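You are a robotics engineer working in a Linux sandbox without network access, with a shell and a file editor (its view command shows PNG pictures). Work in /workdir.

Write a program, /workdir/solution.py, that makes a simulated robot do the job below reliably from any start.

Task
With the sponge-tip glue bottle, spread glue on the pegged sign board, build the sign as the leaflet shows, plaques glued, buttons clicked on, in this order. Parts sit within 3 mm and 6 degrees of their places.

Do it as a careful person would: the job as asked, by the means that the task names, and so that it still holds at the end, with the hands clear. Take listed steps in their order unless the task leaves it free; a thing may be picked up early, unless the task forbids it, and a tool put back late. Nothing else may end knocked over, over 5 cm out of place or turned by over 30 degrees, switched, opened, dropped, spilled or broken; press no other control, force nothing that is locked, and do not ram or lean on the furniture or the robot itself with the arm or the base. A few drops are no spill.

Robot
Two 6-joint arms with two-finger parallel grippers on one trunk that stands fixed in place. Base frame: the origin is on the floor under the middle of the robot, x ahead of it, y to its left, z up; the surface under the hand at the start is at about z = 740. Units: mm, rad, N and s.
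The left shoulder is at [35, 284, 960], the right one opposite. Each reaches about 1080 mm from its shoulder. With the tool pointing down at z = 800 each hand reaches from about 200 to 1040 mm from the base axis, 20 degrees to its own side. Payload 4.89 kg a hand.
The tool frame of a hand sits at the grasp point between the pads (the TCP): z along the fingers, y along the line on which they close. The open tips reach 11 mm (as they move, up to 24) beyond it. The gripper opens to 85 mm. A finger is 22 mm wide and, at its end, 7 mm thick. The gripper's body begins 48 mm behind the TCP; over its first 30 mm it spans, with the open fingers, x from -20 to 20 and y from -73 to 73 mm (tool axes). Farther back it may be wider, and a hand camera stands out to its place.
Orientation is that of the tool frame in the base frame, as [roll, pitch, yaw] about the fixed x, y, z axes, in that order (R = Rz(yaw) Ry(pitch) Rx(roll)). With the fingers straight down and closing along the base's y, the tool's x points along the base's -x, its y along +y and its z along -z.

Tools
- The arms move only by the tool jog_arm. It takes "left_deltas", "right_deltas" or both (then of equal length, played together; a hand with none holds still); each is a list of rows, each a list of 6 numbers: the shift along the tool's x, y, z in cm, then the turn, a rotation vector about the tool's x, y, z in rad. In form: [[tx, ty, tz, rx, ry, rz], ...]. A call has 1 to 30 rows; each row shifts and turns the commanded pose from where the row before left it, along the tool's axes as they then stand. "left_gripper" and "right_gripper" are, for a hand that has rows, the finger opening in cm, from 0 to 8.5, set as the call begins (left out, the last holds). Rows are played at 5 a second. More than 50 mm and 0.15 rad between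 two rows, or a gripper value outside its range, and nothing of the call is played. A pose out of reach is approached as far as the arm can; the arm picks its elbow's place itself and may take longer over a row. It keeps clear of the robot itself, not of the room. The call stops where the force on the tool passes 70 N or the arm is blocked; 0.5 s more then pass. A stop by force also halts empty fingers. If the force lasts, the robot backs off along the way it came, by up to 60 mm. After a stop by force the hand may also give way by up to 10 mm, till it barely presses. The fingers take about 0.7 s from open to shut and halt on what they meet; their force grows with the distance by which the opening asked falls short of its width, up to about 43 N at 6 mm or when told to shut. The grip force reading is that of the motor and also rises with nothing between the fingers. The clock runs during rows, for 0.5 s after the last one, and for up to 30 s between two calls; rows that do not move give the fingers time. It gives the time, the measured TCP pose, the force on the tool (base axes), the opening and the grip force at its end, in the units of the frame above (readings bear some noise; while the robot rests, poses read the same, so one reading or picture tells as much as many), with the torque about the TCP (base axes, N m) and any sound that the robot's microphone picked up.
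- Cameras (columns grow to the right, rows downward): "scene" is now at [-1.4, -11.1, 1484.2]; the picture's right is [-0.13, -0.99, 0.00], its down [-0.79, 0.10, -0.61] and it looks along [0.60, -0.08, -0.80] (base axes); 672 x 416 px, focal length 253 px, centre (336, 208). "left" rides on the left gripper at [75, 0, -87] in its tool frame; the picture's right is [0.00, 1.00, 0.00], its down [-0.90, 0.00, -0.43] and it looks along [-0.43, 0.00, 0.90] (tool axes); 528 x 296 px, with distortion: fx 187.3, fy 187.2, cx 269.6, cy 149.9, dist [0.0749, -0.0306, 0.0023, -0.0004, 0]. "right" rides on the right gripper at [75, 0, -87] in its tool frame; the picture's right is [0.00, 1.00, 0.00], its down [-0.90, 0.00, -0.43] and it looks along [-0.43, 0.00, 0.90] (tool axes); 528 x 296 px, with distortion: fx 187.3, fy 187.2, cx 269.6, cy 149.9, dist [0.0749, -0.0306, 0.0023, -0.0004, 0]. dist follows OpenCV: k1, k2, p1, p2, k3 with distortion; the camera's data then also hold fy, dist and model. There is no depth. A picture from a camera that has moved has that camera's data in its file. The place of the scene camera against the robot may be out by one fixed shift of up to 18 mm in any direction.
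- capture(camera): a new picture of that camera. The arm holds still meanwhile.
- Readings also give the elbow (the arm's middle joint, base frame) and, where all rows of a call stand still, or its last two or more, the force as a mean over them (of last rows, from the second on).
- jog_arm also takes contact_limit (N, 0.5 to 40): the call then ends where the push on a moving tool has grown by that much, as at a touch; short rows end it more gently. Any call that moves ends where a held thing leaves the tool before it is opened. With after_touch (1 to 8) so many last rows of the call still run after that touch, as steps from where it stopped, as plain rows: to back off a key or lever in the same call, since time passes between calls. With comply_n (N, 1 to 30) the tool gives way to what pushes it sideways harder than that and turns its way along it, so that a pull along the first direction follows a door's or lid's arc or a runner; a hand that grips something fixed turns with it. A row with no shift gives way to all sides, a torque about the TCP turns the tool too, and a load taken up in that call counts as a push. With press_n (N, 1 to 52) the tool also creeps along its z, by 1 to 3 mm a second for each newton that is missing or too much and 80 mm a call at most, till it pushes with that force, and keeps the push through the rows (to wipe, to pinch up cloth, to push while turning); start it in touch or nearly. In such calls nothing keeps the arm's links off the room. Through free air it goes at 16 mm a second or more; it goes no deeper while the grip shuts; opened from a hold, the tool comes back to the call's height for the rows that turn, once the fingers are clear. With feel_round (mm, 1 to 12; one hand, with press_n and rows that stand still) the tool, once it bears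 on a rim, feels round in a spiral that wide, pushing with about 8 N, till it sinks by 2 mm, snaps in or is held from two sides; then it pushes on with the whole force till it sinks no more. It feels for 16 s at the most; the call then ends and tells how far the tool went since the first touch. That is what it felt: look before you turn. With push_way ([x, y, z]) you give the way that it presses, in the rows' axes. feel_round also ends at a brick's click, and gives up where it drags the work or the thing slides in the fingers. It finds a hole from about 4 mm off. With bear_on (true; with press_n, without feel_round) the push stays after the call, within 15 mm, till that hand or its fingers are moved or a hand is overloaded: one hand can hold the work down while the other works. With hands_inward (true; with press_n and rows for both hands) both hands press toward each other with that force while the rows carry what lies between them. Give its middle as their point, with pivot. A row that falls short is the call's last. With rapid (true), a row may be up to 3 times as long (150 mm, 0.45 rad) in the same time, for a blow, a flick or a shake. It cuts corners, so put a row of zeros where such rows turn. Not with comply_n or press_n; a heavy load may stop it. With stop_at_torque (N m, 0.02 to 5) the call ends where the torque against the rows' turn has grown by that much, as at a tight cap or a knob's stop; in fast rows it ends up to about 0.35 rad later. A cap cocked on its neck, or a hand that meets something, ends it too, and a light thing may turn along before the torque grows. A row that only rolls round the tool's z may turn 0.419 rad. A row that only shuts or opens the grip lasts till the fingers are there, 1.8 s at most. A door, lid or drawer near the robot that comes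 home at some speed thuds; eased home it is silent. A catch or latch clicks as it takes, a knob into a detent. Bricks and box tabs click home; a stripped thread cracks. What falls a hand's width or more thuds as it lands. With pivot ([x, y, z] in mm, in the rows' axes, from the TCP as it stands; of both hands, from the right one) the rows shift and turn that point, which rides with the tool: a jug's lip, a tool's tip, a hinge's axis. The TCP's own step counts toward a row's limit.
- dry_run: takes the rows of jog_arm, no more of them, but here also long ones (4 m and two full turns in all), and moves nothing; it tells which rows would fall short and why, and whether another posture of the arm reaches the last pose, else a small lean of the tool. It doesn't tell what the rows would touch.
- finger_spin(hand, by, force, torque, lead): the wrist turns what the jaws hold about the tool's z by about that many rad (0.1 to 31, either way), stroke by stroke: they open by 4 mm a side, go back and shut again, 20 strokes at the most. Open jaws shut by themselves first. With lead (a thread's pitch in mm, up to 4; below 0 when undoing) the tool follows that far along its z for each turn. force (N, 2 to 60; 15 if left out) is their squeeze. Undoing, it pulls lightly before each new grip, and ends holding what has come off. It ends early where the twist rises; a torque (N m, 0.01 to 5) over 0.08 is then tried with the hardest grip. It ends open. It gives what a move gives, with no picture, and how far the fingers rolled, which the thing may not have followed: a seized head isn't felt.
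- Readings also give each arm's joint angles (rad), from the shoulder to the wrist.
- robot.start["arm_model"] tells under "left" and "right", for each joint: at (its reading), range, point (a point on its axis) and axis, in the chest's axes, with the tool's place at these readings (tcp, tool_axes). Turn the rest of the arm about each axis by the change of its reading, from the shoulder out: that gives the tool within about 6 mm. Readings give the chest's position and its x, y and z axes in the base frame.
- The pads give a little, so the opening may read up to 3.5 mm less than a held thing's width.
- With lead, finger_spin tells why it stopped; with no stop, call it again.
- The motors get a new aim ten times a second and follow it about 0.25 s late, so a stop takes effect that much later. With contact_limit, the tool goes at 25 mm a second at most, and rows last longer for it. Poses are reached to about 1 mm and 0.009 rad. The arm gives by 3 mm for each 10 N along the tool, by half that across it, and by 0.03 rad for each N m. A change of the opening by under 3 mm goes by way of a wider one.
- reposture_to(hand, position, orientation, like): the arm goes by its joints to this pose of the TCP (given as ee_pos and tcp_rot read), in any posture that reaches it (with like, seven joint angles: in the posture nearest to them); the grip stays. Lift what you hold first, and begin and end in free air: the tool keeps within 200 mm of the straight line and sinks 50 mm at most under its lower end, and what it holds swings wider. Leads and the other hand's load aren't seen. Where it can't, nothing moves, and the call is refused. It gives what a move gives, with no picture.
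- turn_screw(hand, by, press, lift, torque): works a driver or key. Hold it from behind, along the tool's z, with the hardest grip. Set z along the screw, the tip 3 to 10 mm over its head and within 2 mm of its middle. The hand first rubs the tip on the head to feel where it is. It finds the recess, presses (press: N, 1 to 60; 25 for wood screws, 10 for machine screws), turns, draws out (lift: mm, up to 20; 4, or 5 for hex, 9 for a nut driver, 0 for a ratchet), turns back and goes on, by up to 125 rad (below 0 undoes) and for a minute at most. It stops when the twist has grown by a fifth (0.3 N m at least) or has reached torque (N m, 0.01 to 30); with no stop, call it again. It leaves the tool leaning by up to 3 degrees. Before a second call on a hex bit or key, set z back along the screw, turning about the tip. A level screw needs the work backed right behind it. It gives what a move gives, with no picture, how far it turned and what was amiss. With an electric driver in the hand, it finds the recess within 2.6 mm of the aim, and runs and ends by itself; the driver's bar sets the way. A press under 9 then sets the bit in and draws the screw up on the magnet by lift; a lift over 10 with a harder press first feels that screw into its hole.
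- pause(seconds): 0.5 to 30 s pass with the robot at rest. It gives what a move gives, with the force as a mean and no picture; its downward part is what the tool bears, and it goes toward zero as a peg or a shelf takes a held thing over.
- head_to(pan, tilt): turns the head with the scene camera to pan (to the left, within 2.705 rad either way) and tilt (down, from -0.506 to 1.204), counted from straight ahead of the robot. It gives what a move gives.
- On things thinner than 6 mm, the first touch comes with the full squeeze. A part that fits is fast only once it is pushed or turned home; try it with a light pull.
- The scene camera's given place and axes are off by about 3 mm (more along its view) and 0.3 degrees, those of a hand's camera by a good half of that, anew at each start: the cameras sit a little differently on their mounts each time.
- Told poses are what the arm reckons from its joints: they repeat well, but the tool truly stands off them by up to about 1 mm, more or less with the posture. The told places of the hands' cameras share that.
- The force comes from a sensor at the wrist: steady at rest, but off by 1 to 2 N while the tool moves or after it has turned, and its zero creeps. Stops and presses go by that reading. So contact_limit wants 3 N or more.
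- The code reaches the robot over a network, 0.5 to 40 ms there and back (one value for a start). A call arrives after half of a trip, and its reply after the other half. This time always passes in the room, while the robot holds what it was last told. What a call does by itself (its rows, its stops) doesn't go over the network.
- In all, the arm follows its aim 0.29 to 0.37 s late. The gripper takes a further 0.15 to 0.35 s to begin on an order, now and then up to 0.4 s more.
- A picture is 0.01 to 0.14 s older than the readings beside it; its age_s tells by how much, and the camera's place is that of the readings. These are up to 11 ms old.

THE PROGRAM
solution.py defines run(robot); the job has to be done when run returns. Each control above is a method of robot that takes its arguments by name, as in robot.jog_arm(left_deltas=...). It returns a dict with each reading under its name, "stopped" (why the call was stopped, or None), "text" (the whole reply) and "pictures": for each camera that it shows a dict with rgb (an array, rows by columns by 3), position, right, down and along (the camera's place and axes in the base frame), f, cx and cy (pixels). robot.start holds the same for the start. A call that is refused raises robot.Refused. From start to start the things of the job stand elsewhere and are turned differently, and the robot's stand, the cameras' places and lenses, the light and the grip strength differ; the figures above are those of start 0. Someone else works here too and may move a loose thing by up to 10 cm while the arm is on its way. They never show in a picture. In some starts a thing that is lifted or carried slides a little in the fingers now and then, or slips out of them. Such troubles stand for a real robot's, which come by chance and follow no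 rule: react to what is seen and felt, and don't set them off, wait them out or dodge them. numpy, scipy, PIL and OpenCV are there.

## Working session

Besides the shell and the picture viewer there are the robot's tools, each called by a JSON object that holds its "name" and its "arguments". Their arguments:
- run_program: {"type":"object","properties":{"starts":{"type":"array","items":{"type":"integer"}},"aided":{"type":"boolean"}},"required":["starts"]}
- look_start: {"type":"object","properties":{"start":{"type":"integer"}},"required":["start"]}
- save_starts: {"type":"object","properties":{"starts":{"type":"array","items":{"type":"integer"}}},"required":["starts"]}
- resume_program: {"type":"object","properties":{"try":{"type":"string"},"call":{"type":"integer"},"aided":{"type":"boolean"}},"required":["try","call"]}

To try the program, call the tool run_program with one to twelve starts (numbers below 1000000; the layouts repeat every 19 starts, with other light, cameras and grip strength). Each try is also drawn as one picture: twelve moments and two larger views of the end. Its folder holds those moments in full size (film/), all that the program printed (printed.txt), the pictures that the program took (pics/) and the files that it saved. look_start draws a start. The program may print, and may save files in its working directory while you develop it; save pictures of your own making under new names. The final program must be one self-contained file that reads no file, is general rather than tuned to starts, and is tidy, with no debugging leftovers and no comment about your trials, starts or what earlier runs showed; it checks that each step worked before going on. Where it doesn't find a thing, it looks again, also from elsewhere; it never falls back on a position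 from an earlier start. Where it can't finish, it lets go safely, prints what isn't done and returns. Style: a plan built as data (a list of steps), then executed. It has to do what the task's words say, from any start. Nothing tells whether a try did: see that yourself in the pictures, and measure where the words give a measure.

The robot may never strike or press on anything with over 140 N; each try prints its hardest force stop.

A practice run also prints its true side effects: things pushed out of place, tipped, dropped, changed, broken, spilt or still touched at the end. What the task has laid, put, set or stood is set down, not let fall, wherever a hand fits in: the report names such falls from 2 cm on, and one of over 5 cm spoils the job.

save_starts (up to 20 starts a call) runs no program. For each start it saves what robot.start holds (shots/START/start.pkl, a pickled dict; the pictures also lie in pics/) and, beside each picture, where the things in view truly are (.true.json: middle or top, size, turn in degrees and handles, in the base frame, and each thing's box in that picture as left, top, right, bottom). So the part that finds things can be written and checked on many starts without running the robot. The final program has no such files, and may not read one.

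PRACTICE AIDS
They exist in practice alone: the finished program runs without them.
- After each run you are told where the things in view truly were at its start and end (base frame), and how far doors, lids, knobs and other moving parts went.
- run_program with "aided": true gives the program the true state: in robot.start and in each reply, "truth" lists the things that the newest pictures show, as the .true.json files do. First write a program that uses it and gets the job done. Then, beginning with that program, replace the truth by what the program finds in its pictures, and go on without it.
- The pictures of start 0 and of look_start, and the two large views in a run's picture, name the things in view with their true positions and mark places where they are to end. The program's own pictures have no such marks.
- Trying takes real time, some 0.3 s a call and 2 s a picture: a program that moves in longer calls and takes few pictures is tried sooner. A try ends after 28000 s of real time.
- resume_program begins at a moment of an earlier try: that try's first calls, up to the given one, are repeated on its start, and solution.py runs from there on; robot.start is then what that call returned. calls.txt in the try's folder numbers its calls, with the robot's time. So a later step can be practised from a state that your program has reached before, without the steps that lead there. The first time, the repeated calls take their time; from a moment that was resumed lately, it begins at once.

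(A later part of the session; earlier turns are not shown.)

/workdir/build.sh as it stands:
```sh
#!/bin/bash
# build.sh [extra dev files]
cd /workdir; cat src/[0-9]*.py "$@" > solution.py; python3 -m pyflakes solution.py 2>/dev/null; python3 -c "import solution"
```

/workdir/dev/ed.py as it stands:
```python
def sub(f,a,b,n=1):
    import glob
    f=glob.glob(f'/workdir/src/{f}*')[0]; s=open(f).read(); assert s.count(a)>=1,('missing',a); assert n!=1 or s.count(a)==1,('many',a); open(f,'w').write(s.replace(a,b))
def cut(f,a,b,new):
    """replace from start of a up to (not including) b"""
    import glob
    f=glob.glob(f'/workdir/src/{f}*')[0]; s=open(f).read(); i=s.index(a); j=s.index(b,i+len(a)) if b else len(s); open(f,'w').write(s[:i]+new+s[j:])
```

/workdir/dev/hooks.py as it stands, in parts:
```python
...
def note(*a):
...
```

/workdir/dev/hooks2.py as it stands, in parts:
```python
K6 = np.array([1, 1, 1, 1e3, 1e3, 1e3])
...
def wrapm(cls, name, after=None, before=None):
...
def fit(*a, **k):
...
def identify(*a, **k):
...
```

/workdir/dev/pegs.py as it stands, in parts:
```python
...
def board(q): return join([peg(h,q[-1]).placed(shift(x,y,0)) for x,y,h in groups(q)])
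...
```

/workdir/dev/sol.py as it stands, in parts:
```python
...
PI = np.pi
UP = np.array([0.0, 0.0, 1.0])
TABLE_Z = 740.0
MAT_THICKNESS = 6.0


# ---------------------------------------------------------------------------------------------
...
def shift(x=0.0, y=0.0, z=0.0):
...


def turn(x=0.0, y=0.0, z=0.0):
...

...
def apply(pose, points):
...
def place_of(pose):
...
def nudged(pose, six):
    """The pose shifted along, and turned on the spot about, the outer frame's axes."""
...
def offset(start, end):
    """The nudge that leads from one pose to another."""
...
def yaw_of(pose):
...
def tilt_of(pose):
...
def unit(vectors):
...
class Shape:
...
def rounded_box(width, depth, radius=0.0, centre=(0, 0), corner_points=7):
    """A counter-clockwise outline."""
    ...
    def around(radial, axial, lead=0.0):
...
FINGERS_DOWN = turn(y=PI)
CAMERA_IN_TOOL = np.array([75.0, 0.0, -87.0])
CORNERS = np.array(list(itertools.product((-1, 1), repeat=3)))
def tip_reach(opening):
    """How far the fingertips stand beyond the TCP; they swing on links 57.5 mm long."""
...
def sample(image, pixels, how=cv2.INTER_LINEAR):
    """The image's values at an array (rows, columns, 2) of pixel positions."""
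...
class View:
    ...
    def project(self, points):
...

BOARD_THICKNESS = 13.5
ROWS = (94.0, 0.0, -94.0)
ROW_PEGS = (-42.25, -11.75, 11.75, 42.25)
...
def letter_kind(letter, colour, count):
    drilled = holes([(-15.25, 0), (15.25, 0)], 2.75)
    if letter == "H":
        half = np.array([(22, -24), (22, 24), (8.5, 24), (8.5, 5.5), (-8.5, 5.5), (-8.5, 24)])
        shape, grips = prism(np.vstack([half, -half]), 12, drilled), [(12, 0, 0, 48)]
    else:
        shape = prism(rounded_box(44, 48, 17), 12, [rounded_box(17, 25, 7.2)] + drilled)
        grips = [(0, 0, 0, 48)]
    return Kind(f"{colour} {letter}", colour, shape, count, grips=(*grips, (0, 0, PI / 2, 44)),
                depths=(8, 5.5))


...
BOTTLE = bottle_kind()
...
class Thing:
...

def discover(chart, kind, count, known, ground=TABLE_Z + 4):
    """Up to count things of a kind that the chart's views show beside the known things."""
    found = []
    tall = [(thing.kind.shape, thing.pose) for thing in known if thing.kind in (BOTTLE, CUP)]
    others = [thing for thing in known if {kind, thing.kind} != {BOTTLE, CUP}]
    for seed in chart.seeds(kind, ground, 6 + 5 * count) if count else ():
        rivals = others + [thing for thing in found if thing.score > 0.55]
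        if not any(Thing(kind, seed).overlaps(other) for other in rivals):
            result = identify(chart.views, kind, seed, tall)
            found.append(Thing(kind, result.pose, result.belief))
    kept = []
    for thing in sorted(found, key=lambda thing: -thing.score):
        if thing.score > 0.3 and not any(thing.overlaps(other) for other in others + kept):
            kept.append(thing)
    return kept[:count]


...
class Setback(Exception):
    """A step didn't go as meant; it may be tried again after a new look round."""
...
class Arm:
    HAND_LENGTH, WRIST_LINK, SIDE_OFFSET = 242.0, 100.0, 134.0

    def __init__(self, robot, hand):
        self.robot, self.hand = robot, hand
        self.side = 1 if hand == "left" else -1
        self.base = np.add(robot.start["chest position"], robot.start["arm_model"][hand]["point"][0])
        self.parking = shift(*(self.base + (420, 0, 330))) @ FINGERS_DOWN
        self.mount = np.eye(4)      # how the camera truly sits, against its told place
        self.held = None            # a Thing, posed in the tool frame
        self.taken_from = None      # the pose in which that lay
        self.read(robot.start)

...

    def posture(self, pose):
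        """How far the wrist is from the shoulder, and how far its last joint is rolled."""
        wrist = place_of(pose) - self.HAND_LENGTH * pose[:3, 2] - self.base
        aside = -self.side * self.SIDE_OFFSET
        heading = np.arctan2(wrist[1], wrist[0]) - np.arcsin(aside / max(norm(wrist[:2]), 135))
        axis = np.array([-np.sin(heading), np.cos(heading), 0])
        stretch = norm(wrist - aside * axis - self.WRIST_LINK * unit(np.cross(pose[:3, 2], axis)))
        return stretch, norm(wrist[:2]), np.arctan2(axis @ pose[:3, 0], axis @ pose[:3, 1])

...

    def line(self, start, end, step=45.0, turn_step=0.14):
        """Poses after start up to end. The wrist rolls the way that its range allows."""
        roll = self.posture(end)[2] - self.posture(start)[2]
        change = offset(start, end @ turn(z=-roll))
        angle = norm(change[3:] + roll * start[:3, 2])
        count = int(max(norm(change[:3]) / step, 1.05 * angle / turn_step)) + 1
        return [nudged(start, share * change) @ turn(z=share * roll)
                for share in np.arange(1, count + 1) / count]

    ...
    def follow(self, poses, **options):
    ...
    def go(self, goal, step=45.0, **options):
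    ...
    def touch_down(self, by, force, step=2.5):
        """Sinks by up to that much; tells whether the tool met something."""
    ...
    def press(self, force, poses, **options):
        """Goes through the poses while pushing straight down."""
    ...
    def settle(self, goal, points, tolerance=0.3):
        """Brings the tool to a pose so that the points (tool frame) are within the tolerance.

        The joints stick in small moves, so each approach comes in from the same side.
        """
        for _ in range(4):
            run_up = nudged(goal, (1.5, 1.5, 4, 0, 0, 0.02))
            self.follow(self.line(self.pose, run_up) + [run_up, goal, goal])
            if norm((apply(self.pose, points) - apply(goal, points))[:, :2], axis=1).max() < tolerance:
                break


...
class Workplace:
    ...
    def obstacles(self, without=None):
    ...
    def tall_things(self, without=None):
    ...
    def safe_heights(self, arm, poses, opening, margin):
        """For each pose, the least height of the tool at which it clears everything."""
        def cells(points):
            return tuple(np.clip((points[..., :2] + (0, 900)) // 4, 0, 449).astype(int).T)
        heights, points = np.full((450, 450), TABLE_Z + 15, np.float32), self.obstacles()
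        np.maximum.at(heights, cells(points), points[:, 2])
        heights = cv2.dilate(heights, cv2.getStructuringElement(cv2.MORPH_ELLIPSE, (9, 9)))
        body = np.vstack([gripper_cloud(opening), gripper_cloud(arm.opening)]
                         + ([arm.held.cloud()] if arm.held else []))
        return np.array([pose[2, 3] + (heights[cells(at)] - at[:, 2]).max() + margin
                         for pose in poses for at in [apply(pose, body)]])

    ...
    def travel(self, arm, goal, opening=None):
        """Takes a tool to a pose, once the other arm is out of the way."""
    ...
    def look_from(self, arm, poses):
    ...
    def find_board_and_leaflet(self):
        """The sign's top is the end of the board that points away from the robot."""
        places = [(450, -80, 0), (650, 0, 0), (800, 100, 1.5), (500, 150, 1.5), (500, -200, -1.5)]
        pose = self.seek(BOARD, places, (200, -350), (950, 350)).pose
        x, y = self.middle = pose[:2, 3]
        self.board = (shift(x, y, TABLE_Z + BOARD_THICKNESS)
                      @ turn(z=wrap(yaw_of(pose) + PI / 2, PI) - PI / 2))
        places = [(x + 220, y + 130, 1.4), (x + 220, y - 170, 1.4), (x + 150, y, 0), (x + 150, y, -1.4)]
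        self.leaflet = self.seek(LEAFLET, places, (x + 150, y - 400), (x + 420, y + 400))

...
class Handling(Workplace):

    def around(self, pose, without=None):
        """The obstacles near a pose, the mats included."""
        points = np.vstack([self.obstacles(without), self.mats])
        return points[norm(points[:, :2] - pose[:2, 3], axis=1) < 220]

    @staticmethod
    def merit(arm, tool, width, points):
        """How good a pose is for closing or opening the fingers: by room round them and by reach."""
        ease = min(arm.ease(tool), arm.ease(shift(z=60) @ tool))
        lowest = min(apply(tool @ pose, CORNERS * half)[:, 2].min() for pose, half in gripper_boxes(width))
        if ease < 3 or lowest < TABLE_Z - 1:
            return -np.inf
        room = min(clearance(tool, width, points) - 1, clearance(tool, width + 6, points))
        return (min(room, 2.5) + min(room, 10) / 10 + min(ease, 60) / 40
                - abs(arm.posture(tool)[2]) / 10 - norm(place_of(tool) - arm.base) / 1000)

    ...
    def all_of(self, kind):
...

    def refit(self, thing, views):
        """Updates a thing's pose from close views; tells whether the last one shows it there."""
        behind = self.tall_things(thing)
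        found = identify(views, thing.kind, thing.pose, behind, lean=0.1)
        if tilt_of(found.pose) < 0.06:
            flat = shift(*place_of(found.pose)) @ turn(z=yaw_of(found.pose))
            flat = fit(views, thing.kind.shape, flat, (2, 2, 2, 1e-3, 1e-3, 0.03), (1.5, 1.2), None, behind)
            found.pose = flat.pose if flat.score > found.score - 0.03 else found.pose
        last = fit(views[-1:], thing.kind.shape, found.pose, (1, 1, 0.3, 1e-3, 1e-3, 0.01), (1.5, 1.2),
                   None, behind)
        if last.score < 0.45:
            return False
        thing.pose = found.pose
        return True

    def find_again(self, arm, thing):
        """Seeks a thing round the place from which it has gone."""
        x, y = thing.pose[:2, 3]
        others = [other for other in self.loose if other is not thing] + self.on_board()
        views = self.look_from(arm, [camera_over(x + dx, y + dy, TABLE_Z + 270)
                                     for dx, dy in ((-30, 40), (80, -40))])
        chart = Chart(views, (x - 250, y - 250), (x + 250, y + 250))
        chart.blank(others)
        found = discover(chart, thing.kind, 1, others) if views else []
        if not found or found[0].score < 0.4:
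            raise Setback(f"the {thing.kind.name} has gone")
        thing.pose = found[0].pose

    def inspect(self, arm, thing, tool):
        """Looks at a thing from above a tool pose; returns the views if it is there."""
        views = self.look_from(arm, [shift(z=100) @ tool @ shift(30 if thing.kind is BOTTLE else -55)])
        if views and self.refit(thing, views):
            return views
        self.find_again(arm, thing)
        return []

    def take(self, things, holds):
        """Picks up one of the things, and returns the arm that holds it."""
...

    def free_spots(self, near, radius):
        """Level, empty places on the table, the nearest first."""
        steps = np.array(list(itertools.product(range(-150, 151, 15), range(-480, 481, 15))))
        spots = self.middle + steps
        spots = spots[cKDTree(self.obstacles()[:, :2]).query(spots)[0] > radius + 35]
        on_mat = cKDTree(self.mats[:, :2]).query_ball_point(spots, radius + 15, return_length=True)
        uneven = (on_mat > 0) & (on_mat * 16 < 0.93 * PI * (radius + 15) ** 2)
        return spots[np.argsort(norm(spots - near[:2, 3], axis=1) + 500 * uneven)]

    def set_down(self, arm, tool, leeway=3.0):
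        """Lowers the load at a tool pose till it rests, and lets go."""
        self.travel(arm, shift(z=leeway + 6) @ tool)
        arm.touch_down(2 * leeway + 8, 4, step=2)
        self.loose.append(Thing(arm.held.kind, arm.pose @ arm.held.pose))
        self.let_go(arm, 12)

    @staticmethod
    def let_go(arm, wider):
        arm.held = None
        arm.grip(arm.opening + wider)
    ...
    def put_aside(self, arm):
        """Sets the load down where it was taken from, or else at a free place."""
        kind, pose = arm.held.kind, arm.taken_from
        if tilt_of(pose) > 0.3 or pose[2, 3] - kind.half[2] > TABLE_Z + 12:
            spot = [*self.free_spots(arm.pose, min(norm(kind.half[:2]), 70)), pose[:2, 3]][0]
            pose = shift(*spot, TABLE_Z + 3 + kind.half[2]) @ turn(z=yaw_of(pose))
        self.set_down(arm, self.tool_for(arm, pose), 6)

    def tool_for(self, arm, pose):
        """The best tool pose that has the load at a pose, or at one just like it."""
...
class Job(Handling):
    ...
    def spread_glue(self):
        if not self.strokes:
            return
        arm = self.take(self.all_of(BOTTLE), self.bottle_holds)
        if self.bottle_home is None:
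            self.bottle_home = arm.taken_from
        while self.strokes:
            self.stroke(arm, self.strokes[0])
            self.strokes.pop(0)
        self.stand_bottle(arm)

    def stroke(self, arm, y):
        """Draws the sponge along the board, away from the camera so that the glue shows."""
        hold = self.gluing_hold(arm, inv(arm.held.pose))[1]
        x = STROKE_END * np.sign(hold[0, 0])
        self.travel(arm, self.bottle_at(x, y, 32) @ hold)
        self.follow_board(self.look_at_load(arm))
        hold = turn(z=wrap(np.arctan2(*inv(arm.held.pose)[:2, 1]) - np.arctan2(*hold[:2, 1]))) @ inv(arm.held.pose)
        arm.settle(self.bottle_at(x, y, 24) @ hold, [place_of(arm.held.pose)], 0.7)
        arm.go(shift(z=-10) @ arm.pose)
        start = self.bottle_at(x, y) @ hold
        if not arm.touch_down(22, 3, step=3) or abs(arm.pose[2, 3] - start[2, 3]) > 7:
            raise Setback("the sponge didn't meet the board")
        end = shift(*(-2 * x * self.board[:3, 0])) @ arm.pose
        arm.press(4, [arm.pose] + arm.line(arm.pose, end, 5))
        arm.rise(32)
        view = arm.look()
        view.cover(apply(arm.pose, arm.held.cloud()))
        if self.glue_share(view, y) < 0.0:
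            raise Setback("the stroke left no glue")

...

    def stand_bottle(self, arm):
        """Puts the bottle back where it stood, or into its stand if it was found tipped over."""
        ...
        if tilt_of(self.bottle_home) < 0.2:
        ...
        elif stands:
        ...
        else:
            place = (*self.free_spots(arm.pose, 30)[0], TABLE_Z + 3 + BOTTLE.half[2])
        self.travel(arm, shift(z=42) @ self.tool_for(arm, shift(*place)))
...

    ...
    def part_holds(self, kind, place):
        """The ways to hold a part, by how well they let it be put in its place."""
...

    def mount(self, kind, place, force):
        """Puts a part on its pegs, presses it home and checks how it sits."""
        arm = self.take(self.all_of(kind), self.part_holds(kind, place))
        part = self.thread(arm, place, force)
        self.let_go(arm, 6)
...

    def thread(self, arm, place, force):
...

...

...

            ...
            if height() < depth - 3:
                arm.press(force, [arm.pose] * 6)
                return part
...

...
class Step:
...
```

{"name": "resume_program", "arguments": {"try": "009_start7", "call": 167, "aided": true}}

```text
start 7: the program ran to its end; ended at 308 s after 48 calls; force stops 0; side effects: none; picture: runs/010_start7/film.png
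truly, at the start (base frame, mm): sponge-tip glue bottle middle [639.0, -488.0, 789.0], turned 56.0 degrees; pegged sign board middle [541.0, -40.0, 761.0], turned -90.0 degrees; gingham plaque middle [635.0, 303.0, 750.0], turned -88.0 degrees; drilled red h letter middle [673.0, 120.0, 752.0], turned 2.0 degrees; drilled red o letter middle [774.0, 275.0, 746.0], turned 145.0 degrees; gingham plaque middle [541.0, 303.0, 750.0], turned -93.0 degrees; drilled green h letter middle [541.0, 190.0, 752.0], turned -89.0 degrees; drilled green o letter middle [449.0, 228.0, 752.0], turned -129.0 degrees; gingham plaque middle [439.0, 344.0, 750.0], turned -61.0 degrees; drilled red h letter middle [659.0, 190.0, 752.0], turned -35.0 degrees; drilled red o letter middle [378.0, 96.0, 749.0], turned -153.0 degrees; long frame rail middle [546.0, -355.0, 756.0], turned -90.0 degrees; short frame rail middle [367.0, -199.0, 750.0], turned -86.0 degrees; gold snowflake middle [480.0, -161.0, 751.0], turned -165.0 degrees; long frame rail middle [546.0, -405.0, 756.0], turned -90.0 degrees; short frame rail middle [629.0, -189.0, 756.0], turned -166.0 degrees
truly, at the end (base frame, mm): sponge-tip glue bottle middle [639.0, -487.0, 789.0], turned 55.0 degrees; pegged sign board middle [540.0, -40.0, 761.0], turned -90.0 degrees; gingham plaque middle [447.0, -39.0, 758.0], turned -90.0 degrees; drilled red h letter middle [673.0, 120.0, 752.0], turned 2.0 degrees; drilled red o letter middle [774.0, 275.0, 746.0], turned 145.0 degrees; gingham plaque middle [541.0, -40.0, 758.0], turned 90.0 degrees; drilled green h letter middle [541.0, 190.0, 752.0], turned -89.0 degrees; drilled green o letter middle [449.0, 228.0, 752.0], turned -129.0 degrees; gingham plaque middle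 [635.0, -40.0, 758.0], turned -90.0 degrees; drilled red h letter middle [659.0, 190.0, 752.0], turned -35.0 degrees; drilled red o letter middle [378.0, 96.0, 749.0], turned -153.0 degrees; long frame rail middle [546.0, -355.0, 756.0], turned -90.0 degrees; short frame rail middle [367.0, -199.0, 750.0], turned -86.0 degrees; gold snowflake middle [480.0, -161.0, 751.0], turned -165.0 degrees; long frame rail middle [546.0, -405.0, 756.0], turned -90.0 degrees; short frame rail middle [629.0, -189.0, 756.0], turned -166.0 degrees
-94 262.8 [(np.float64(0.1), -2.5), (np.float64(0.9), -4.5), (np.float64(2.2), -5.1), (np.float64(3.9), -5.2)] [('pegged', 763.0, 1), ('gingha', 762.0, 1), ('gingha', 760.0, 1), ('gingha', 759.0, 1)]
0 282.0 [(np.float64(0.0), -3.5), (np.float64(1.3), -6.5), (np.float64(2.4), -6.7), (np.float64(3.8), -7.0)] [('pegged', 765.0, 0), ('gingha', 762.0, 0), ('gingha', 762.0, 0), ('gingha', 762.0, 0)]
94 302.6 [(np.float64(1.0), -0.7), (np.float64(2.3), -4.9), (np.float64(4.2), -5.0), (np.float64(5.8), -5.2)] [('pegged', 765.0, 1), ('gingha', 761.0, 1), ('gingha', 763.0, 0), ('gingha', 763.0, 0)]
The sign is built.
setbacks 0
```

```bash
cd /workdir
cat > /tmp/e.py <<'E'
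import sys; sys.path.insert(0,'dev')
from ed import *
cut('60','    def posture(','    def line(','''    def links(self, pose):
        """The middles of the three wrist joints, from the hand back, and the elbow's axis."""
        wrist = place_of(pose) - self.HAND_LENGTH * pose[:3, 2]
        x, y = (wrist - self.base)[:2]
        aside = self.side * self.SIDE_OFFSET
        heading = np.arctan2(y, x) + np.arcsin(aside / max(np.hypot(x, y), 135))
        axis = np.array([-np.sin(heading), np.cos(heading), 0])
        bend = wrist - self.WRIST_LINK * unit(np.cross(pose[:3, 2], axis))
        return np.array([wrist, bend, bend + aside * axis]), axis

    def roll(self, pose):
        """The angle of the last joint."""
        axis = self.links(pose)[1]
        return np.arctan2(axis @ pose[:3, 0], axis @ pose[:3, 1])

    def ease(self, pose):
        """How far a pose lies within the arm's reach and keeps it off trunk and wall, in about mm."""
        wrist, _, forearm = self.links(pose)[0]
        stretch = norm(forearm - self.base)
        return min(800 - stretch, stretch - 170, norm((wrist - self.base)[:2]) - 290,
                   300 * (2.95 - abs(self.roll(pose))), apply(pose, CAMERA_IN_TOOL)[0] - 130,
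                   wrist[0] - 220, self.wall - self.JOINT_RADIUS - forearm[1])

''')
sub('60','self.posture(end)[2] - self.posture(start)[2]','self.roll(end) - self.roll(start)')
sub('60','HAND_LENGTH, WRIST_LINK, SIDE_OFFSET = 242.0, 100.0, 134.0','HAND_LENGTH, WRIST_LINK, SIDE_OFFSET, JOINT_RADIUS = 242.0, 100.0, 134.0, 56.0')
sub('60','''(420, 0, 330))) @ FINGERS_DOWN
''','''(420, -55 * self.side, 330))) @ FINGERS_DOWN
        self.wall = abs(self.base[1]) + 130     # the y beyond which a wall may stand
''')
sub('70','''        return np.array([pose[2, 3] + (heights[cells(at)] - at[:, 2]).max() + margin
                         for pose in poses for at in [apply(pose, body)]])''','''        clouds = [np.vstack([apply(pose, body), *(arm.links(pose)[0][:, None] + CORNERS * (32, 32, 50))])
                  for pose in poses]
        return np.array([pose[2, 3] + (heights[cells(cloud)] - cloud[:, 2]).max() + margin
                         for pose, cloud in zip(poses, clouds)])''')
sub('70','''        x, y = self.middle = pose[:2, 3]
''','''        x, y = self.middle = pose[:2, 3]
        self.left.wall = y + HALF_TABLE
''')
sub('00','MAT_THICKNESS = 6.0\n','MAT_THICKNESS = 6.0\nHALF_TABLE = 600.0      # from the board to the table\'s ends\n')
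sub('80','''        if ease < 3 or lowest < TABLE_Z - 1:''','''        if ease < 3 or lowest < TABLE_Z - 1 or arm.links(tool)[0][:, 2].min() < TABLE_Z + 105:''')
sub('80','''                - abs(arm.posture(tool)[2]) / 10 - norm(place_of(tool) - arm.base) / 1000)''','''                - abs(arm.roll(tool)) / 10 - norm(place_of(tool) - arm.base) / 1000
                - 2 * abs(tool[2, 1]) - 0.5 * abs(tool[2, 0]))''')
cut('80','    def refit(','    def find_again(','''    def laid_flat(self, kind, pose):
        """The nearest pose in which a thing rests flat on the table, a mat or the board."""
        levels = self.board[2, 3] - np.array([0, BOARD_HEIGHT - MAT_THICKNESS, BOARD_HEIGHT])
        z = min(levels + kind.half[2], key=lambda level: abs(level - pose[2, 3]))
        return shift(*pose[:2, 3], z) @ turn(z=yaw_of(pose))

    def refit(self, thing, views):
        """Updates a thing's pose from close views; tells whether the last one shows it there."""
        kind, behind = thing.kind, self.tall_things(thing)
        found = identify(views, kind, thing.pose, behind, lean=0.1)
        flat = self.laid_flat(kind, found.pose)
        if tilt_of(found.pose) < 0.07 and abs(flat[2, 3] - found.pose[2, 3]) < 3.1:
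            flat = fit(views, kind.shape, flat, (3, 3, 0.1, 1e-3, 1e-3, 0.03), (3, 2, 1.5, 1.2), None, behind)
            found.pose = flat.pose if flat.score > found.score - 0.08 else found.pose
        if confirm(views[-1], kind, found.pose, behind) < 0.45:
            return False
        thing.pose = found.pose
        return True

''')
sub('80','''        views = self.look_from(arm, [shift(z=100) @ tool @ shift(30 if thing.kind is BOTTLE else -55)])
''','''        along = apply(inv(tool), thing.cloud())[:, 0]
        camera = along.mean() + (105 if thing.kind is BOTTLE else max(20, np.ptp(along) / 2 - 25))
        views = self.look_from(arm, [shift(z=100) @ tool @ shift(camera - CAMERA_IN_TOOL[0])])
''')
sub('50','''def discover(''','''def confirm(view, kind, pose, behind=()):
    """How well a view bears out, by colour and edges, that a thing has a pose."""
    spread = (0.5, 0.5, 0.3, 1e-3, 1e-3, 0.01)
    return np.sqrt(np.prod([fit([view], kind.shape, pose, spread, (1.5, 1.2), cue, behind).score
                            for cue in (kind.cue if kind is not BOTTLE else None, None)]))


def discover(''')
sub('40','BOARD_THICKNESS = 13.5\n','BOARD_HEIGHT = 13.7\n')
sub('40','BOARD_THICKNESS','BOARD_HEIGHT',0); sub('70','BOARD_THICKNESS','BOARD_HEIGHT',0)
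sub('40','[(22, -24), (22, 24), (8.5, 24), (8.5, 5.5), (-8.5, 5.5), (-8.5, 24)]','[(21.9, -23.9), (21.9, 23.9), (8.5, 23.9), (8.5, 5.5), (-8.5, 5.5), (-8.5, 23.9)]')
sub('40','rounded_box(44, 48, 17)','rounded_box(43.8, 47.8, 17)')
sub('60','for _ in range(4):','for _ in range(6):')

# glue
cut('90','        while self.strokes:','        self.stand_bottle(arm)','''        while self.strokes:
            if not any(self.stroke(arm, self.strokes[0], force) > 0.8 for force in (6, 7.5, 9)):
                raise Setback("the sponge leaves too little glue")
            self.strokes.pop(0)
''')
sub('90','def stroke(self, arm, y):','def stroke(self, arm, y, force):')
sub('90','"""Draws the sponge along the board, away from the camera so that the glue shows."""','"""Draws the sponge along the board, away from the camera; returns the share that got glue."""')
sub('90','arm.press(4, ','arm.press(force, ')
cut('90','        if self.glue_share(view, y) < 0.0:','    def stand_bottle','''        return self.glue_share(view, y)

    def glue_share(self, view, y):
        """How much of a stroke's line looks yellower than the bare board beside it."""
        lines = [[(x, y + aside, 0.5) for x in range(-40, 41, 4)] for aside in (-9, 9, -1.5, 1.5)]
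        pixels = view.project(apply(self.board, lines))
        colours = sample(view.image, pixels) + 0.04
        yellowness = np.log(colours[..., :2].mean(2) / colours[..., 2])
        in_view = sample(view.clear, pixels).min(0) > 0.99
        wet = yellowness[2:].max(0) > np.median(yellowness[:2]) + 0.03
        return (wet & in_view).sum() / max(in_view.sum(), 8)

''')
sub('90','''        arm = self.take(self.all_of(kind), self.part_holds(kind, place))
''','''        arm = self.take(self.upright(kind), self.part_holds(kind, place))
''')
sub('90','''    def mount(self''','''    def upright(self, kind):
        """The loose parts of a kind that are right side up; one is turned so if need be."""
        for _ in range(5):
            parts = [part for part in self.all_of(kind) if tilt_of(part.pose) < 0.45]
            if parts:
                return parts
            self.tip_over(self.all_of(kind))
        raise Setback(f"the {kind.name} doesn't come to stand")

    @staticmethod
    def tipping_holds(arm, part):
        """Holds from above, at the pads' corner, with the camera where the part's top leans."""
        lie = turn(y=tilt_of(part.pose))
        cloud = apply(lie, part.kind.cloud)
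        for angle, merit in ((PI, -tilt_of(lie)), (PI / 2, -5), (-PI / 2, -5)):
            width = np.ptp(apply(turn(z=-angle), cloud)[:, 1])
            for lift in (2.5, 5):
                yield (inv(lie) @ turn(z=angle) @ shift(-5, 0, cloud[:, 2].min() + lift + tip_reach(width))
                       @ FINGERS_DOWN, width, merit - lift / 3)

    def tip_over(self, parts):
        """Sets a part down turned so far toward upright that it tips on to its next side."""
        arm = self.take(parts, self.tipping_holds)
        lean = turn(y=min(tilt_of(arm.taken_from), 1.08)) @ FINGERS_DOWN
        lean = shift(*-place_of(lean @ arm.held.pose)[:2], -apply(lean, arm.held.cloud())[:, 2].min()) @ lean
        options = []
        for spot in self.free_spots(shift(*self.middle + (0, 270 * arm.side)), 25)[:60:3]:
            points = self.around(shift(*spot))
            tools = [shift(*spot) @ turn(z=yaw) @ lean for yaw in np.arange(12) * PI / 6]
            heights = self.safe_heights(arm, tools, arm.opening, -20)
            options += [(self.merit(arm, tool, arm.opening, points), tool)
                        for tool, height in zip(tools, heights) if height < tool[2, 3]]
        merit, tool = max(options, key=lambda option: option[0], default=(-np.inf, None))
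        if merit == -np.inf:
            raise Setback(f"there is no room to turn the {arm.held.kind.name} over")
        part = self.set_down(arm, tool)
        self.find_again(arm, part)

    def mount(self''')
cut('80','    def free_spots(','    @staticmethod\n    def let_go','''    def free_spots(self, near, radius):
        """Empty places (x, y, z) on the table and the mats, the level and near ones first."""
        steps = np.array(list(itertools.product(range(-135, 151, 15), range(-480, 481, 15))))
        spots = self.middle + steps
        spots = spots[cKDTree(self.obstacles()[:, :2]).query(spots)[0] > radius + 35]
        on_mat = cKDTree(self.mats[:, :2]).query_ball_point(spots, radius + 15, return_length=True)
        on_mat = on_mat * 16 / (PI * (radius + 15) ** 2)
        order = np.argsort(norm(spots - near[:2, 3], axis=1) + 500 * ((on_mat > 0) & (on_mat < 0.93)))
        return np.c_[spots, TABLE_Z + MAT_THICKNESS * (on_mat > 0.4)][order]

    def set_down(self, arm, tool, leeway=6.0):
        """Lowers the load at a tool pose till it rests, lets go and returns it."""
        self.travel(arm, shift(z=leeway + 6) @ tool)
        arm.touch_down(2 * leeway + 8, 3.5, step=2)
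        self.loose.append(Thing(arm.held.kind, arm.pose @ arm.held.pose))
        self.let_go(arm, 5)
        return self.loose[-1]

''')
sub('80','''            spot = [*self.free_spots(arm.pose, min(norm(kind.half[:2]), 70)), pose[:2, 3]][0]
            pose = shift(*spot, TABLE_Z + 3 + kind.half[2]) @ turn(z=yaw_of(pose))
        self.set_down(arm, self.tool_for(arm, pose), 6)''','''            for spot in self.free_spots(arm.pose, min(norm(kind.half[:2]), 70))[:1]:
                pose = shift(*spot + kind.half * UP) @ turn(z=yaw_of(pose))
        self.set_down(arm, self.tool_for(arm, pose))''')
sub('90','place = (*self.free_spots(arm.pose, 30)[0], TABLE_Z + 3 + BOTTLE.half[2])','place = self.free_spots(arm.pose, 30)[0] + BOTTLE.half * UP')
E
python3 /tmp/e.py; cat >> dev/hooks2.py <<'E'
wrapm(Job, 'glue_share', lambda j, r, b, v, y: note(' glue', v.index, y, r))
E
python3 dev/mkresume.py 009 'long rail 1'; ./build.sh dev/hooks.py dev/hooks2.py dev/resume.py
```

```text
009_start7 call 359 put on long rail 1 of 2 13 8
```

{"name": "resume_program", "arguments": {"try": "009_start7", "call": 359, "aided": true}}

```text
start 7: the program ran to its end; ended at 767 s after 167 calls; force stops 0; side effects: none; picture: runs/011_start7/film.png
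truly, at the start (base frame, mm): sponge-tip glue bottle middle [639.0, -488.0, 789.0], turned 56.0 degrees; pegged sign board middle [541.0, -40.0, 761.0], turned -90.0 degrees; gingham plaque middle [635.0, 303.0, 750.0], turned -88.0 degrees; drilled red h letter middle [673.0, 120.0, 752.0], turned 2.0 degrees; drilled red o letter middle [774.0, 275.0, 746.0], turned 145.0 degrees; gingham plaque middle [541.0, 303.0, 750.0], turned -93.0 degrees; drilled green h letter middle [541.0, 190.0, 752.0], turned -89.0 degrees; drilled green o letter middle [449.0, 228.0, 752.0], turned -129.0 degrees; gingham plaque middle [439.0, 344.0, 750.0], turned -61.0 degrees; drilled red h letter middle [659.0, 190.0, 752.0], turned -35.0 degrees; drilled red o letter middle [378.0, 96.0, 749.0], turned -153.0 degrees; long frame rail middle [546.0, -355.0, 756.0], turned -90.0 degrees; short frame rail middle [367.0, -199.0, 750.0], turned -86.0 degrees; gold snowflake middle [480.0, -161.0, 751.0], turned -165.0 degrees; long frame rail middle [546.0, -405.0, 756.0], turned -90.0 degrees; short frame rail middle [629.0, -189.0, 756.0], turned -166.0 degrees
truly, at the end (base frame, mm): pegged sign board middle [540.0, -39.0, 761.0], turned -90.0 degrees; gingham plaque middle [447.0, -39.0, 758.0], turned -90.0 degrees; drilled red h letter middle [447.0, -13.0, 768.0], turned -90.0 degrees; drilled red o letter middle [447.0, -66.0, 768.0], turned 90.0 degrees; gingham plaque middle [541.0, -40.0, 758.0], turned 90.0 degrees; drilled green h letter middle [540.0, -12.0, 768.0], turned -90.0 degrees; drilled green o letter middle [541.0, -66.0, 768.0], turned 90.0 degrees; gingham plaque middle [635.0, -39.0, 758.0], turned -90.0 degrees; drilled red h letter middle [634.0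, -12.0, 768.0], turned -90.0 degrees; long frame rail middle [541.0, 33.0, 784.0], turned -90.0 degrees; short frame rail middle [394.0, -39.0, 764.0], turned -90.0 degrees; gold snowflake middle [588.0, -39.0, 759.0], turned 89.0 degrees; long frame rail middle [541.0, 33.0, 764.0], turned -90.0 degrees; short frame rail middle [688.0, -39.0, 764.0], turned -90.0 degrees; gold snowflake middle [493.0, -39.0, 759.0], turned 30.0 degrees; gold corner button middle [458.0, 63.0, 747.0], turned -5.0 degrees
too many setbacks the long rail doesn't sit right
setbacks 4
```

```bash
cd /workdir; grep -v "rapid" runs/011*/trace.txt | cut -c1-210 | head -90
```

```text
STEP put on long rail 1 of 2
 choose right [ 546.44 -404.5   755.18] merit 7.82 hold [ 0.   52.   28.25] w 16 tilt 0.17 room 19.86
 refit long rail [0] True [0.72 0.7  0.75 0.7 ] col 0.94 moved [-0.09  0.07 -5.2   1.61  2.5  -0.77] z 749.99 tilt 0.68 0.00
 choose right [ 546.35 -404.43  749.99] merit 7.82 hold [ 0.   52.   28.25] w 16 tilt 0.00 room 19.76
 refit long rail [0, 1] True [0.62 0.61 0.56 0.5 ] col 0.89 moved [-0.26  0.12  0.02  0.    0.16 -0.89] z 750.01 tilt 1.07 0.01
   . 521.00 r 4 {} None at [ 494.5 -405.1  792.4] err [ 0.41 -0.79 -0.3   1.58 -4.19 -5.52] F [-4.6, 0.2, 0.1] w 29.60  
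   . 522.50 r 4 {} None at [ 494.1 -404.1  792.8] err [ 0.01  0.21  0.1  -6.58 -2.2   3.66] F [-4.1, 0.4, 0.7] w 29.60  
   . 523.90 r 4 {'contact_limit': 6} None at [ 493.9 -404.2  778.8] err [-0.2  -0.1   0.53  0.   -0.    2.  ] F [0.7, 0.0, -0.2] w 29.60  
   . 525.30 r 1 {} 0 at [ 493.8 -404.2  779. ] err [-0.1  0.   0.2  0.   0.  -2. ] F [-0.1, -0.5, 0.0] w 16.00  
   . 526.20 r 1 {} None at [ 493.4 -404.2  788.3] err [-0.4 -0.  -0.7  0.  -0.   2. ] F [0.2, 0.3, -1.8] w 16.00  
 load long rail 2 [0.43 0.73] change [ 0.25  0.92 -5.73  1.42  2.1   1.25] loose [ 0.25  0.92 -5.73  1.42  2.1   1.25]
 board 2 0.76 0.58 [-0.13 -0.2  -1.34]
   . 531.10 r 4 {} None at [489.   31.5 817.4] err [-0.05 -0.78 -0.04  0.18  0.1   0.89] F [0.2, 0.4, -1.0] w 16.00  
   . 532.60 r 4 {} None at [489.2  33.1 817.6] err [0.15 0.82 0.16 0.17 2.1  0.89] F [-0.1, 0.1, -1.0] w 16.00  
   . 534.00 r 4 {} None at [489.1  31.9 817. ] err [ 0.05 -0.38 -0.44 -0.81 -4.9   0.89] F [0.2, -0.2, -1.6] w 16.00  
   . 535.50 r 4 {} None at [489.4  32.4 817.7] err [0.35 0.12 0.26 0.16 6.1  0.89] F [0.1, 0.2, -1.0] w 16.00  
   . 536.90 r 4 {} None at [489.4  31.9 816.8] err [ 0.35 -0.38 -0.64 -2.01 -1.9  -1.12] F [0.0, -0.4, -0.7] w 16.00  
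   . 538.30 r 4 {} None at [488.6  32.5 818.1] err [-0.45  0.22  0.66 -2.01  0.1  -1.11] F [0.1, -0.4, -0.9] w 16.00  
   . 541.80 r 14 {'contact_limit': 8} None at [488.6  32.5 786.9] err [ 0.   0.   1.8 -0.   0.  -0. ] F [-0.5, 0.4, 4.1] w 16.00  
   . 543.60 r 6 {'press_n': 12} None at [488.7  32.6 786.8] err [ 0.1  0.1 -0.1  0.  -2.  -0. ] F [-1.9, -1.3, 9.8] w 16.00  
   . 545.30 r 1 {} 22.00 at [488.6  32.5 786.8] err [-0.1 -0.1  0.  -0.   0.  -0. ] F [0.1, 0.3, -0.2] w 22.00  
   . 546.30 r 2 {} None at [489.   32.5 817.8] err [ 0.4  0.  -4.   0.  -1.  -0. ] F [-0.1, 0.4, -0.7] w 22.00  
 board 3 0.72 0.55 [ 0.21  0.05 -0.66]
SETBACK the long rail doesn't sit right view 3 [0.71 0.72 0.72] ['execute', 'execute', 'mount', 'check_seat']
SURVEY 4 12 board [541.2  -38.77 753.68] leaf [ 770.77 -160.67  735.83] 1.00 long rail 0.71; long rail 0.51; bottle stand 0.73; glue bottle 0.63 [ 640. -486.  788.] t0; button 0.77 [ 394. -486.  746.] t1; butto
 choose right [ 546.39 -354.28  755.6 ] merit 7.55 hold [ 0.   52.   28.25] w 16 tilt 1.10 room 60.00
 refit long rail [12] True [0.47 0.43 0.69 0.43] col 0.92 moved [  0.13  -0.09  -5.62 -18.5    4.85   1.13] z 749.98 tilt 2.66 0.00
 choose right [ 546.52 -354.37  749.98] merit 7.59 hold [ 0.   52.   28.25] w 16 tilt 0.00 room 60.00
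 refit long rail [12, 13] False [0.41 0.36 0.62 0.3 ] col 0.88 moved [ 0.  0.  0. -0.  0. -0.] z 749.98 tilt 2.88 0.00
 choose right [ 546.6  -354.48  754.04] merit 7.58 hold [ 0.   52.   28.25] w 16 tilt 0.50 room 60.00
 refit long rail [16] True [0.46 0.4  0.87 0.4 ] col 0.93 moved [ 0.09  0.04  1.94 -6.9  -5.45  0.09] z 755.98 tilt 1.92 0.00
 choose right [ 546.69 -354.44  755.98] merit 7.59 hold [ 0.   52.   28.25] w 16 tilt 0.00 room 60.00
 refit long rail [16, 17] False [0.41 0.38 0.51 0.36] col 0.92 moved [ 0.  0.  0.  0. -0. -0.] z 755.98 tilt 0.74 0.00
 choose right [ 546.27 -354.49  753.91] merit 7.57 hold [ 0.   52.   28.25] w 16 tilt 0.61 room 60.00
 refit long rail [20] True [0.44 0.46 0.7  0.46] col 0.94 moved [ 0.32  0.1  -3.93 -9.57 -4.48 -0.5 ] z 749.98 tilt 2.59 0.00
 choose right [ 546.59 -354.38  749.98] merit 7.59 hold [ 0.   52.   28.25] w 16 tilt 0.00 room 60.00
 refit long rail [20, 21] False [0.41 0.38 0.56 0.32] col 0.90 moved [ 0.  0.  0. -0.  0.  0.] z 749.98 tilt 1.30 0.00
 choose right [ 546.49 -354.66  753.63] merit 7.59 hold [ 0.   52.   28.25] w 16 tilt 0.44 room 60.00
 refit long rail [24] True [0.54 0.46 0.77 0.48] col 0.92 moved [ -0.13   0.66  -0.62  32.62 -18.06  -1.55] z 753.02 tilt 1.95 1.95
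 choose right [ 546.36 -354.    753.02] merit 7.52 hold [ 0.   52.   28.25] w 16 tilt 1.95 room 60.00
 refit long rail [24, 25] False [0.41 0.39 0.6  0.3 ] col 0.90 moved [0. 0. 0. 0. 0. 0.] z 753.02 tilt 0.59 1.95
SETBACK the long rail doesn't stay where it was seen view 27 [0.67 0.08 0.06] ['run', 'execute', 'execute', 'mount', 'take']
SURVEY 28 38 board [541.16 -39.61 753.68] leaf [ 770.77 -160.67  735.83] 1.00 long rail 0.72; long rail 0.69; bottle stand 0.71; glue bottle 0.48 [ 640. -487.  788.] t1; button 0.85 [ 393. -486.  744.] t89; but
 choose right [ 546.62 -354.73  755.13] merit 3.87 hold [ 0.   52.   22.25] w 16 tilt 0.02 room 60.00
 refit long rail [38] True [0.47 0.45 0.78 0.45] col 0.94 moved [-0.18  0.35 -5.15  0.34 -0.17  2.2 ] z 749.98 tilt 0.82 0.00
 choose right [ 546.44 -354.38  749.98] merit 3.86 hold [ 0.   52.   22.25] w 16 tilt 0.00 room 60.00
 refit long rail [38, 39] False [0.38 0.38 0.55 0.31] col 0.92 moved [ 0.  0.  0. -0. -0. -0.] z 749.98 tilt 3.00 0.00
 choose right [ 546.18 -354.55  753.34] merit 3.86 hold [ 0.   52.   22.25] w 16 tilt 0.41 room 60.00
 refit long rail [42] True [0.5  0.48 0.77 0.48] col 0.94 moved [ 0.    0.01 -3.36 -1.31 -6.96 -0.58] z 749.98 tilt 1.49 0.00
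 choose right [ 546.18 -354.54  749.98] merit 3.86 hold [ 0.   52.   22.25] w 16 tilt 0.00 room 60.00
 refit long rail [42, 43] False [0.46 0.4  0.59 0.33] col 0.91 moved [ 0.  0.  0. -0.  0. -0.] z 749.98 tilt 1.82 0.00
 choose right [ 546.43 -354.39  753.7 ] merit 3.86 hold [ 0.   52.   22.25] w 16 tilt 0.43 room 60.00
 refit long rail [46] True [0.49 0.44 0.81 0.44] col 0.95 moved [-0.05 -0.01 -3.72 -2.48 -7.09  1.12] z 749.98 tilt 2.00 0.00
 choose right [ 546.38 -354.4   749.98] merit 3.86 hold [ 0.   52.   22.25] w 16 tilt 0.00 room 60.00
 refit long rail [46, 47] False [0.38 0.35 0.56 0.3 ] col 0.90 moved [ 0.  0.  0.  0.  0. -0.] z 749.98 tilt 1.24 0.00
 choose right [ 546.32 -354.72  753.86] merit 3.85 hold [ 0.   52.   22.25] w 16 tilt 0.33 room 60.00
 refit long rail [50] True [0.49 0.47 0.72 0.47] col 0.94 moved [ 0.17  0.15 -3.88 -5.03 -2.88  0.16] z 749.98 tilt 1.55 0.00
 choose right [ 546.49 -354.57  749.98] merit 3.86 hold [ 0.   52.   22.25] w 16 tilt 0.00 room 60.00
 refit long rail [50, 51] False [0.41 0.38 0.58 0.3 ] col 0.91 moved [ 0.  0.  0. -0. -0.  0.] z 749.98 tilt 1.40 0.00
SETBACK the long rail doesn't stay where it was seen view 53 [0.58 0.3  0.67] ['run', 'execute', 'execute', 'mount', 'take']
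SURVEY 54 63 board [541.12 -38.96 753.68] leaf [ 770.77 -160.67  735.83] 1.00 long rail 0.71; long rail 0.68; bottle stand 0.77; glue bottle 0.55 [ 640. -487.  788.] t1; button 0.80 [ 394. -486.  746.] t1; butt
 choose right [ 546.4  -354.31  755.34] merit 7.82 hold [ 0.   52.   28.25] w 16 tilt 0.26 room 60.00
 refit long rail [63] True [0.47 0.43 0.86 0.43] col 0.94 moved [ 0.13 -0.1   0.63 -3.71  2.53 -0.79] z 755.98 tilt 1.94 0.00
 choose right [ 546.53 -354.4   755.98] merit 7.83 hold [ 0.   52.   28.25] w 16 tilt 0.00 room 60.00
 refit long rail [63, 64] True [0.43 0.4  0.57 0.36] col 0.91 moved [-0.61  0.14 -5.98 -0.    0.19 -0.18] z 750.00 tilt 2.91 0.01
   . 745.60 r 4 {} None at [ 494.7 -354.6  798.1] err [ 0.77 -0.27 -0.3  -3.59  1.84 -3.85] F [0.3, 0.0, -0.1] w 29.60  
   . 747.00 r 4 {} None at [ 493.5 -354.3  798.8] err [-0.43  0.03  0.4   5.6  -0.15  4.33] F [0.2, -0.4, -0.1] w 29.60  
   . 748.90 r 6 {'contact_limit': 6} None at [ 494.  -354.3  778.3] err [ 0.5  -0.    0.04 -0.    0.    0.  ] F [0.1, -0.1, 0.0] w 29.60  
   . 750.10 r 1 {} 0 at [ 494.  -354.3  778.4] err [ 0.   0.   0.1 -0.   0.   0. ] F [-0.5, 0.0, 0.9] w 16.00  
   . 751.00 r 1 {} None at [ 493.9 -354.3  788.1] err [-0.1   0.   -0.3  -0.01  2.   -0.  ] F [-0.2, 0.2, -0.8] w 16.00  
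 load long rail 65 [0.53 0.82] change [ 0.14  0.55 -5.36  8.56 -1.33  0.92] loose [ 0.14  0.55 -5.36  8.56 -1.33  0.92]
 board 65 0.75 0.57 [-0.01  0.11  0.97]
   . 755.90 r 4 {} None at [489.1  31.8 817.2] err [-0.18 -0.51 -0.09  2.04 -4.32 -0.39] F [-0.2, 0.1, -0.3] w 16.00  
   . 757.30 r 4 {} None at [490.3  32.2 817.1] err [ 1.02 -0.11 -0.19  3.02  5.69  1.59] F [0.0, -0.3, -0.6] w 16.00  
   . 758.80 r 4 {} None at [489.   32.7 816.9] err [-0.28  0.39 -0.39 -6.97  0.66  1.62] F [-0.2, 0.2, -0.6] w 16.00  
   . 760.20 r 4 {} None at [489.   32.3 817.6] err [-0.28 -0.01  0.31  2.05 -8.32 -0.39] F [-0.4, 0.1, -0.5] w 16.00  
   . 762.10 r 14 {'contact_limit': 8} None at [488.8  32.4 806.3] err [-0.2   0.1  21.7  -0.01  5.    1.  ] F [-0.2, 0.2, 1.2] w 16.00 stopped in row 7 (right hand): TOUCH 
   . 764.00 r 6 {'press_n': 12} None at [488.8  32.5 806.2] err [ 0.    0.1  -0.1  -2.   -0.01 -0.  ] F [-1.6, -1.4, 10.7] w 16.00  
   . 766.00 r 1 {} 22.00 at [488.8  32.4 806.2] err [ 0.   -0.1   0.    2.    0.01  0.  ] F [0.6, -0.1, 0.0] w 22.00  
   . 767.10 r 2 {} None at [489.1  32.6 836.9] err [ 0.3  0.2 -4.3 -0.   0.   0. ] F [0.2, -0.1, -0.4] w 22.00  
 board 66 0.77 0.58 [-0.17  0.42  1.03]
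SETBACK the long rail doesn't sit right view 66 [0.72 0.76 0.77] ['execute', 'execute', 'mount', 'check_seat']
```

```bash
cd /workdir && cat > dev/x3.py <<'E'
def trial(j):
    a=j.right; rng=np.random.default_rng(1); base=j.board@shift(0,0,95)@turn(z=PI/2)@FINGERS_DOWN; j.travel(a,base,30); res={}
    for k in range(9):
      for name in 'abcde':
        goal=nudged(base,rng.normal(size=6)*[4,4,2,.01,.01,.03]); ru=nudged(goal,(1.5,1.5,4,0,0,.02))
        if name=='a': a.follow(a.line(a.pose,ru)+[ru,goal,goal])
        if name=='b': a.follow(a.line(a.pose,ru)+[ru]+a.line(ru,goal,1))
        if name=='c': a.follow(a.line(a.pose,ru)+[ru]+a.line(ru,goal,2.5),contact_limit=8)
        if name=='d': a.follow(a.line(a.pose,goal,3),contact_limit=8)
        if name=='e': a.go(goal); a.follow([goal,goal],contact_limit=8)
        res.setdefault(name,[]).append(offset(goal,a.pose)*K6)
    for n,r in res.items(): print(n,np.mean(r,0).round(2),np.std(r,0).round(2))
def make_plan(): return [Step('t',trial)]
E
./build.sh dev/hooks.py dev/hooks2.py dev/resume.py dev/x3.py
```

```text
(no output)
```

{"name": "resume_program", "arguments": {"try": "009_start7", "call": 359}}

```text
start 7: the program ran to its end; ended at 590 s after 56 calls; force stops 0; side effects: none; picture: runs/012_start7/film.png
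truly, at the start (base frame, mm): sponge-tip glue bottle middle [639.0, -488.0, 789.0], turned 56.0 degrees; pegged sign board middle [541.0, -40.0, 761.0], turned -90.0 degrees; gingham plaque middle [635.0, 303.0, 750.0], turned -88.0 degrees; drilled red h letter middle [673.0, 120.0, 752.0], turned 2.0 degrees; drilled red o letter middle [774.0, 275.0, 746.0], turned 145.0 degrees; gingham plaque middle [541.0, 303.0, 750.0], turned -93.0 degrees; drilled green h letter middle [541.0, 190.0, 752.0], turned -89.0 degrees; drilled green o letter middle [449.0, 228.0, 752.0], turned -129.0 degrees; gingham plaque middle [439.0, 344.0, 750.0], turned -61.0 degrees; drilled red h letter middle [659.0, 190.0, 752.0], turned -35.0 degrees; drilled red o letter middle [378.0, 96.0, 749.0], turned -153.0 degrees; long frame rail middle [546.0, -355.0, 756.0], turned -90.0 degrees; short frame rail middle [367.0, -199.0, 750.0], turned -86.0 degrees; gold snowflake middle [480.0, -161.0, 751.0], turned -165.0 degrees; long frame rail middle [546.0, -405.0, 756.0], turned -90.0 degrees; short frame rail middle [629.0, -189.0, 756.0], turned -166.0 degrees
truly, at the end (base frame, mm): sponge-tip glue bottle middle [639.0, -487.0, 789.0], turned 55.0 degrees; pegged sign board middle [540.0, -39.0, 761.0], turned -90.0 degrees; gingham plaque middle [447.0, -39.0, 758.0], turned -90.0 degrees; drilled red h letter middle [447.0, -13.0, 768.0], turned -90.0 degrees; drilled red o letter middle [447.0, -66.0, 768.0], turned 90.0 degrees; gingham plaque middle [541.0, -40.0, 758.0], turned 90.0 degrees; drilled green h letter middle [540.0, -12.0, 768.0], turned -90.0 degrees; drilled green o letter middle [541.0, -66.0, 768.0], turned 90.0 degrees; gingham plaque middle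 [635.0, -39.0, 758.0], turned -90.0 degrees; drilled red h letter middle [634.0, -12.0, 768.0], turned -90.0 degrees; drilled red o letter middle [634.0, -66.0, 768.0], turned 89.0 degrees; long frame rail middle [546.0, -355.0, 756.0], turned -90.0 degrees; short frame rail middle [394.0, -39.0, 764.0], turned -90.0 degrees; gold snowflake middle [588.0, -39.0, 759.0], turned 89.0 degrees; long frame rail middle [546.0, -405.0, 756.0], turned -90.0 degrees; short frame rail middle [688.0, -39.0, 764.0], turned -90.0 degrees
a [ 0.1  -0.14 -0.07 -0.94  0.72  2.55] [0.47 0.45 0.39 1.44 3.6  3.07]
b [ 0.2   0.17 -0.04 -0.11 -0.24  1.6 ] [0.34 0.56 0.35 1.97 1.79 1.98]
c [-0.32 -0.02  0.13  0.96 -0.62 -0.41] [0.35 0.5  0.3  3.23 1.8  3.23]
d [-0.08 -0.   -0.01 -0.67  1.03 -3.51] [0.44 0.39 0.31 3.44 2.77 2.06]
e [ 0.13 -0.01  0.03 -0.1   0.03  0.74] [0.25 0.3  0.34 2.29 1.98 2.89]
The sign is built.
setbacks 0
```

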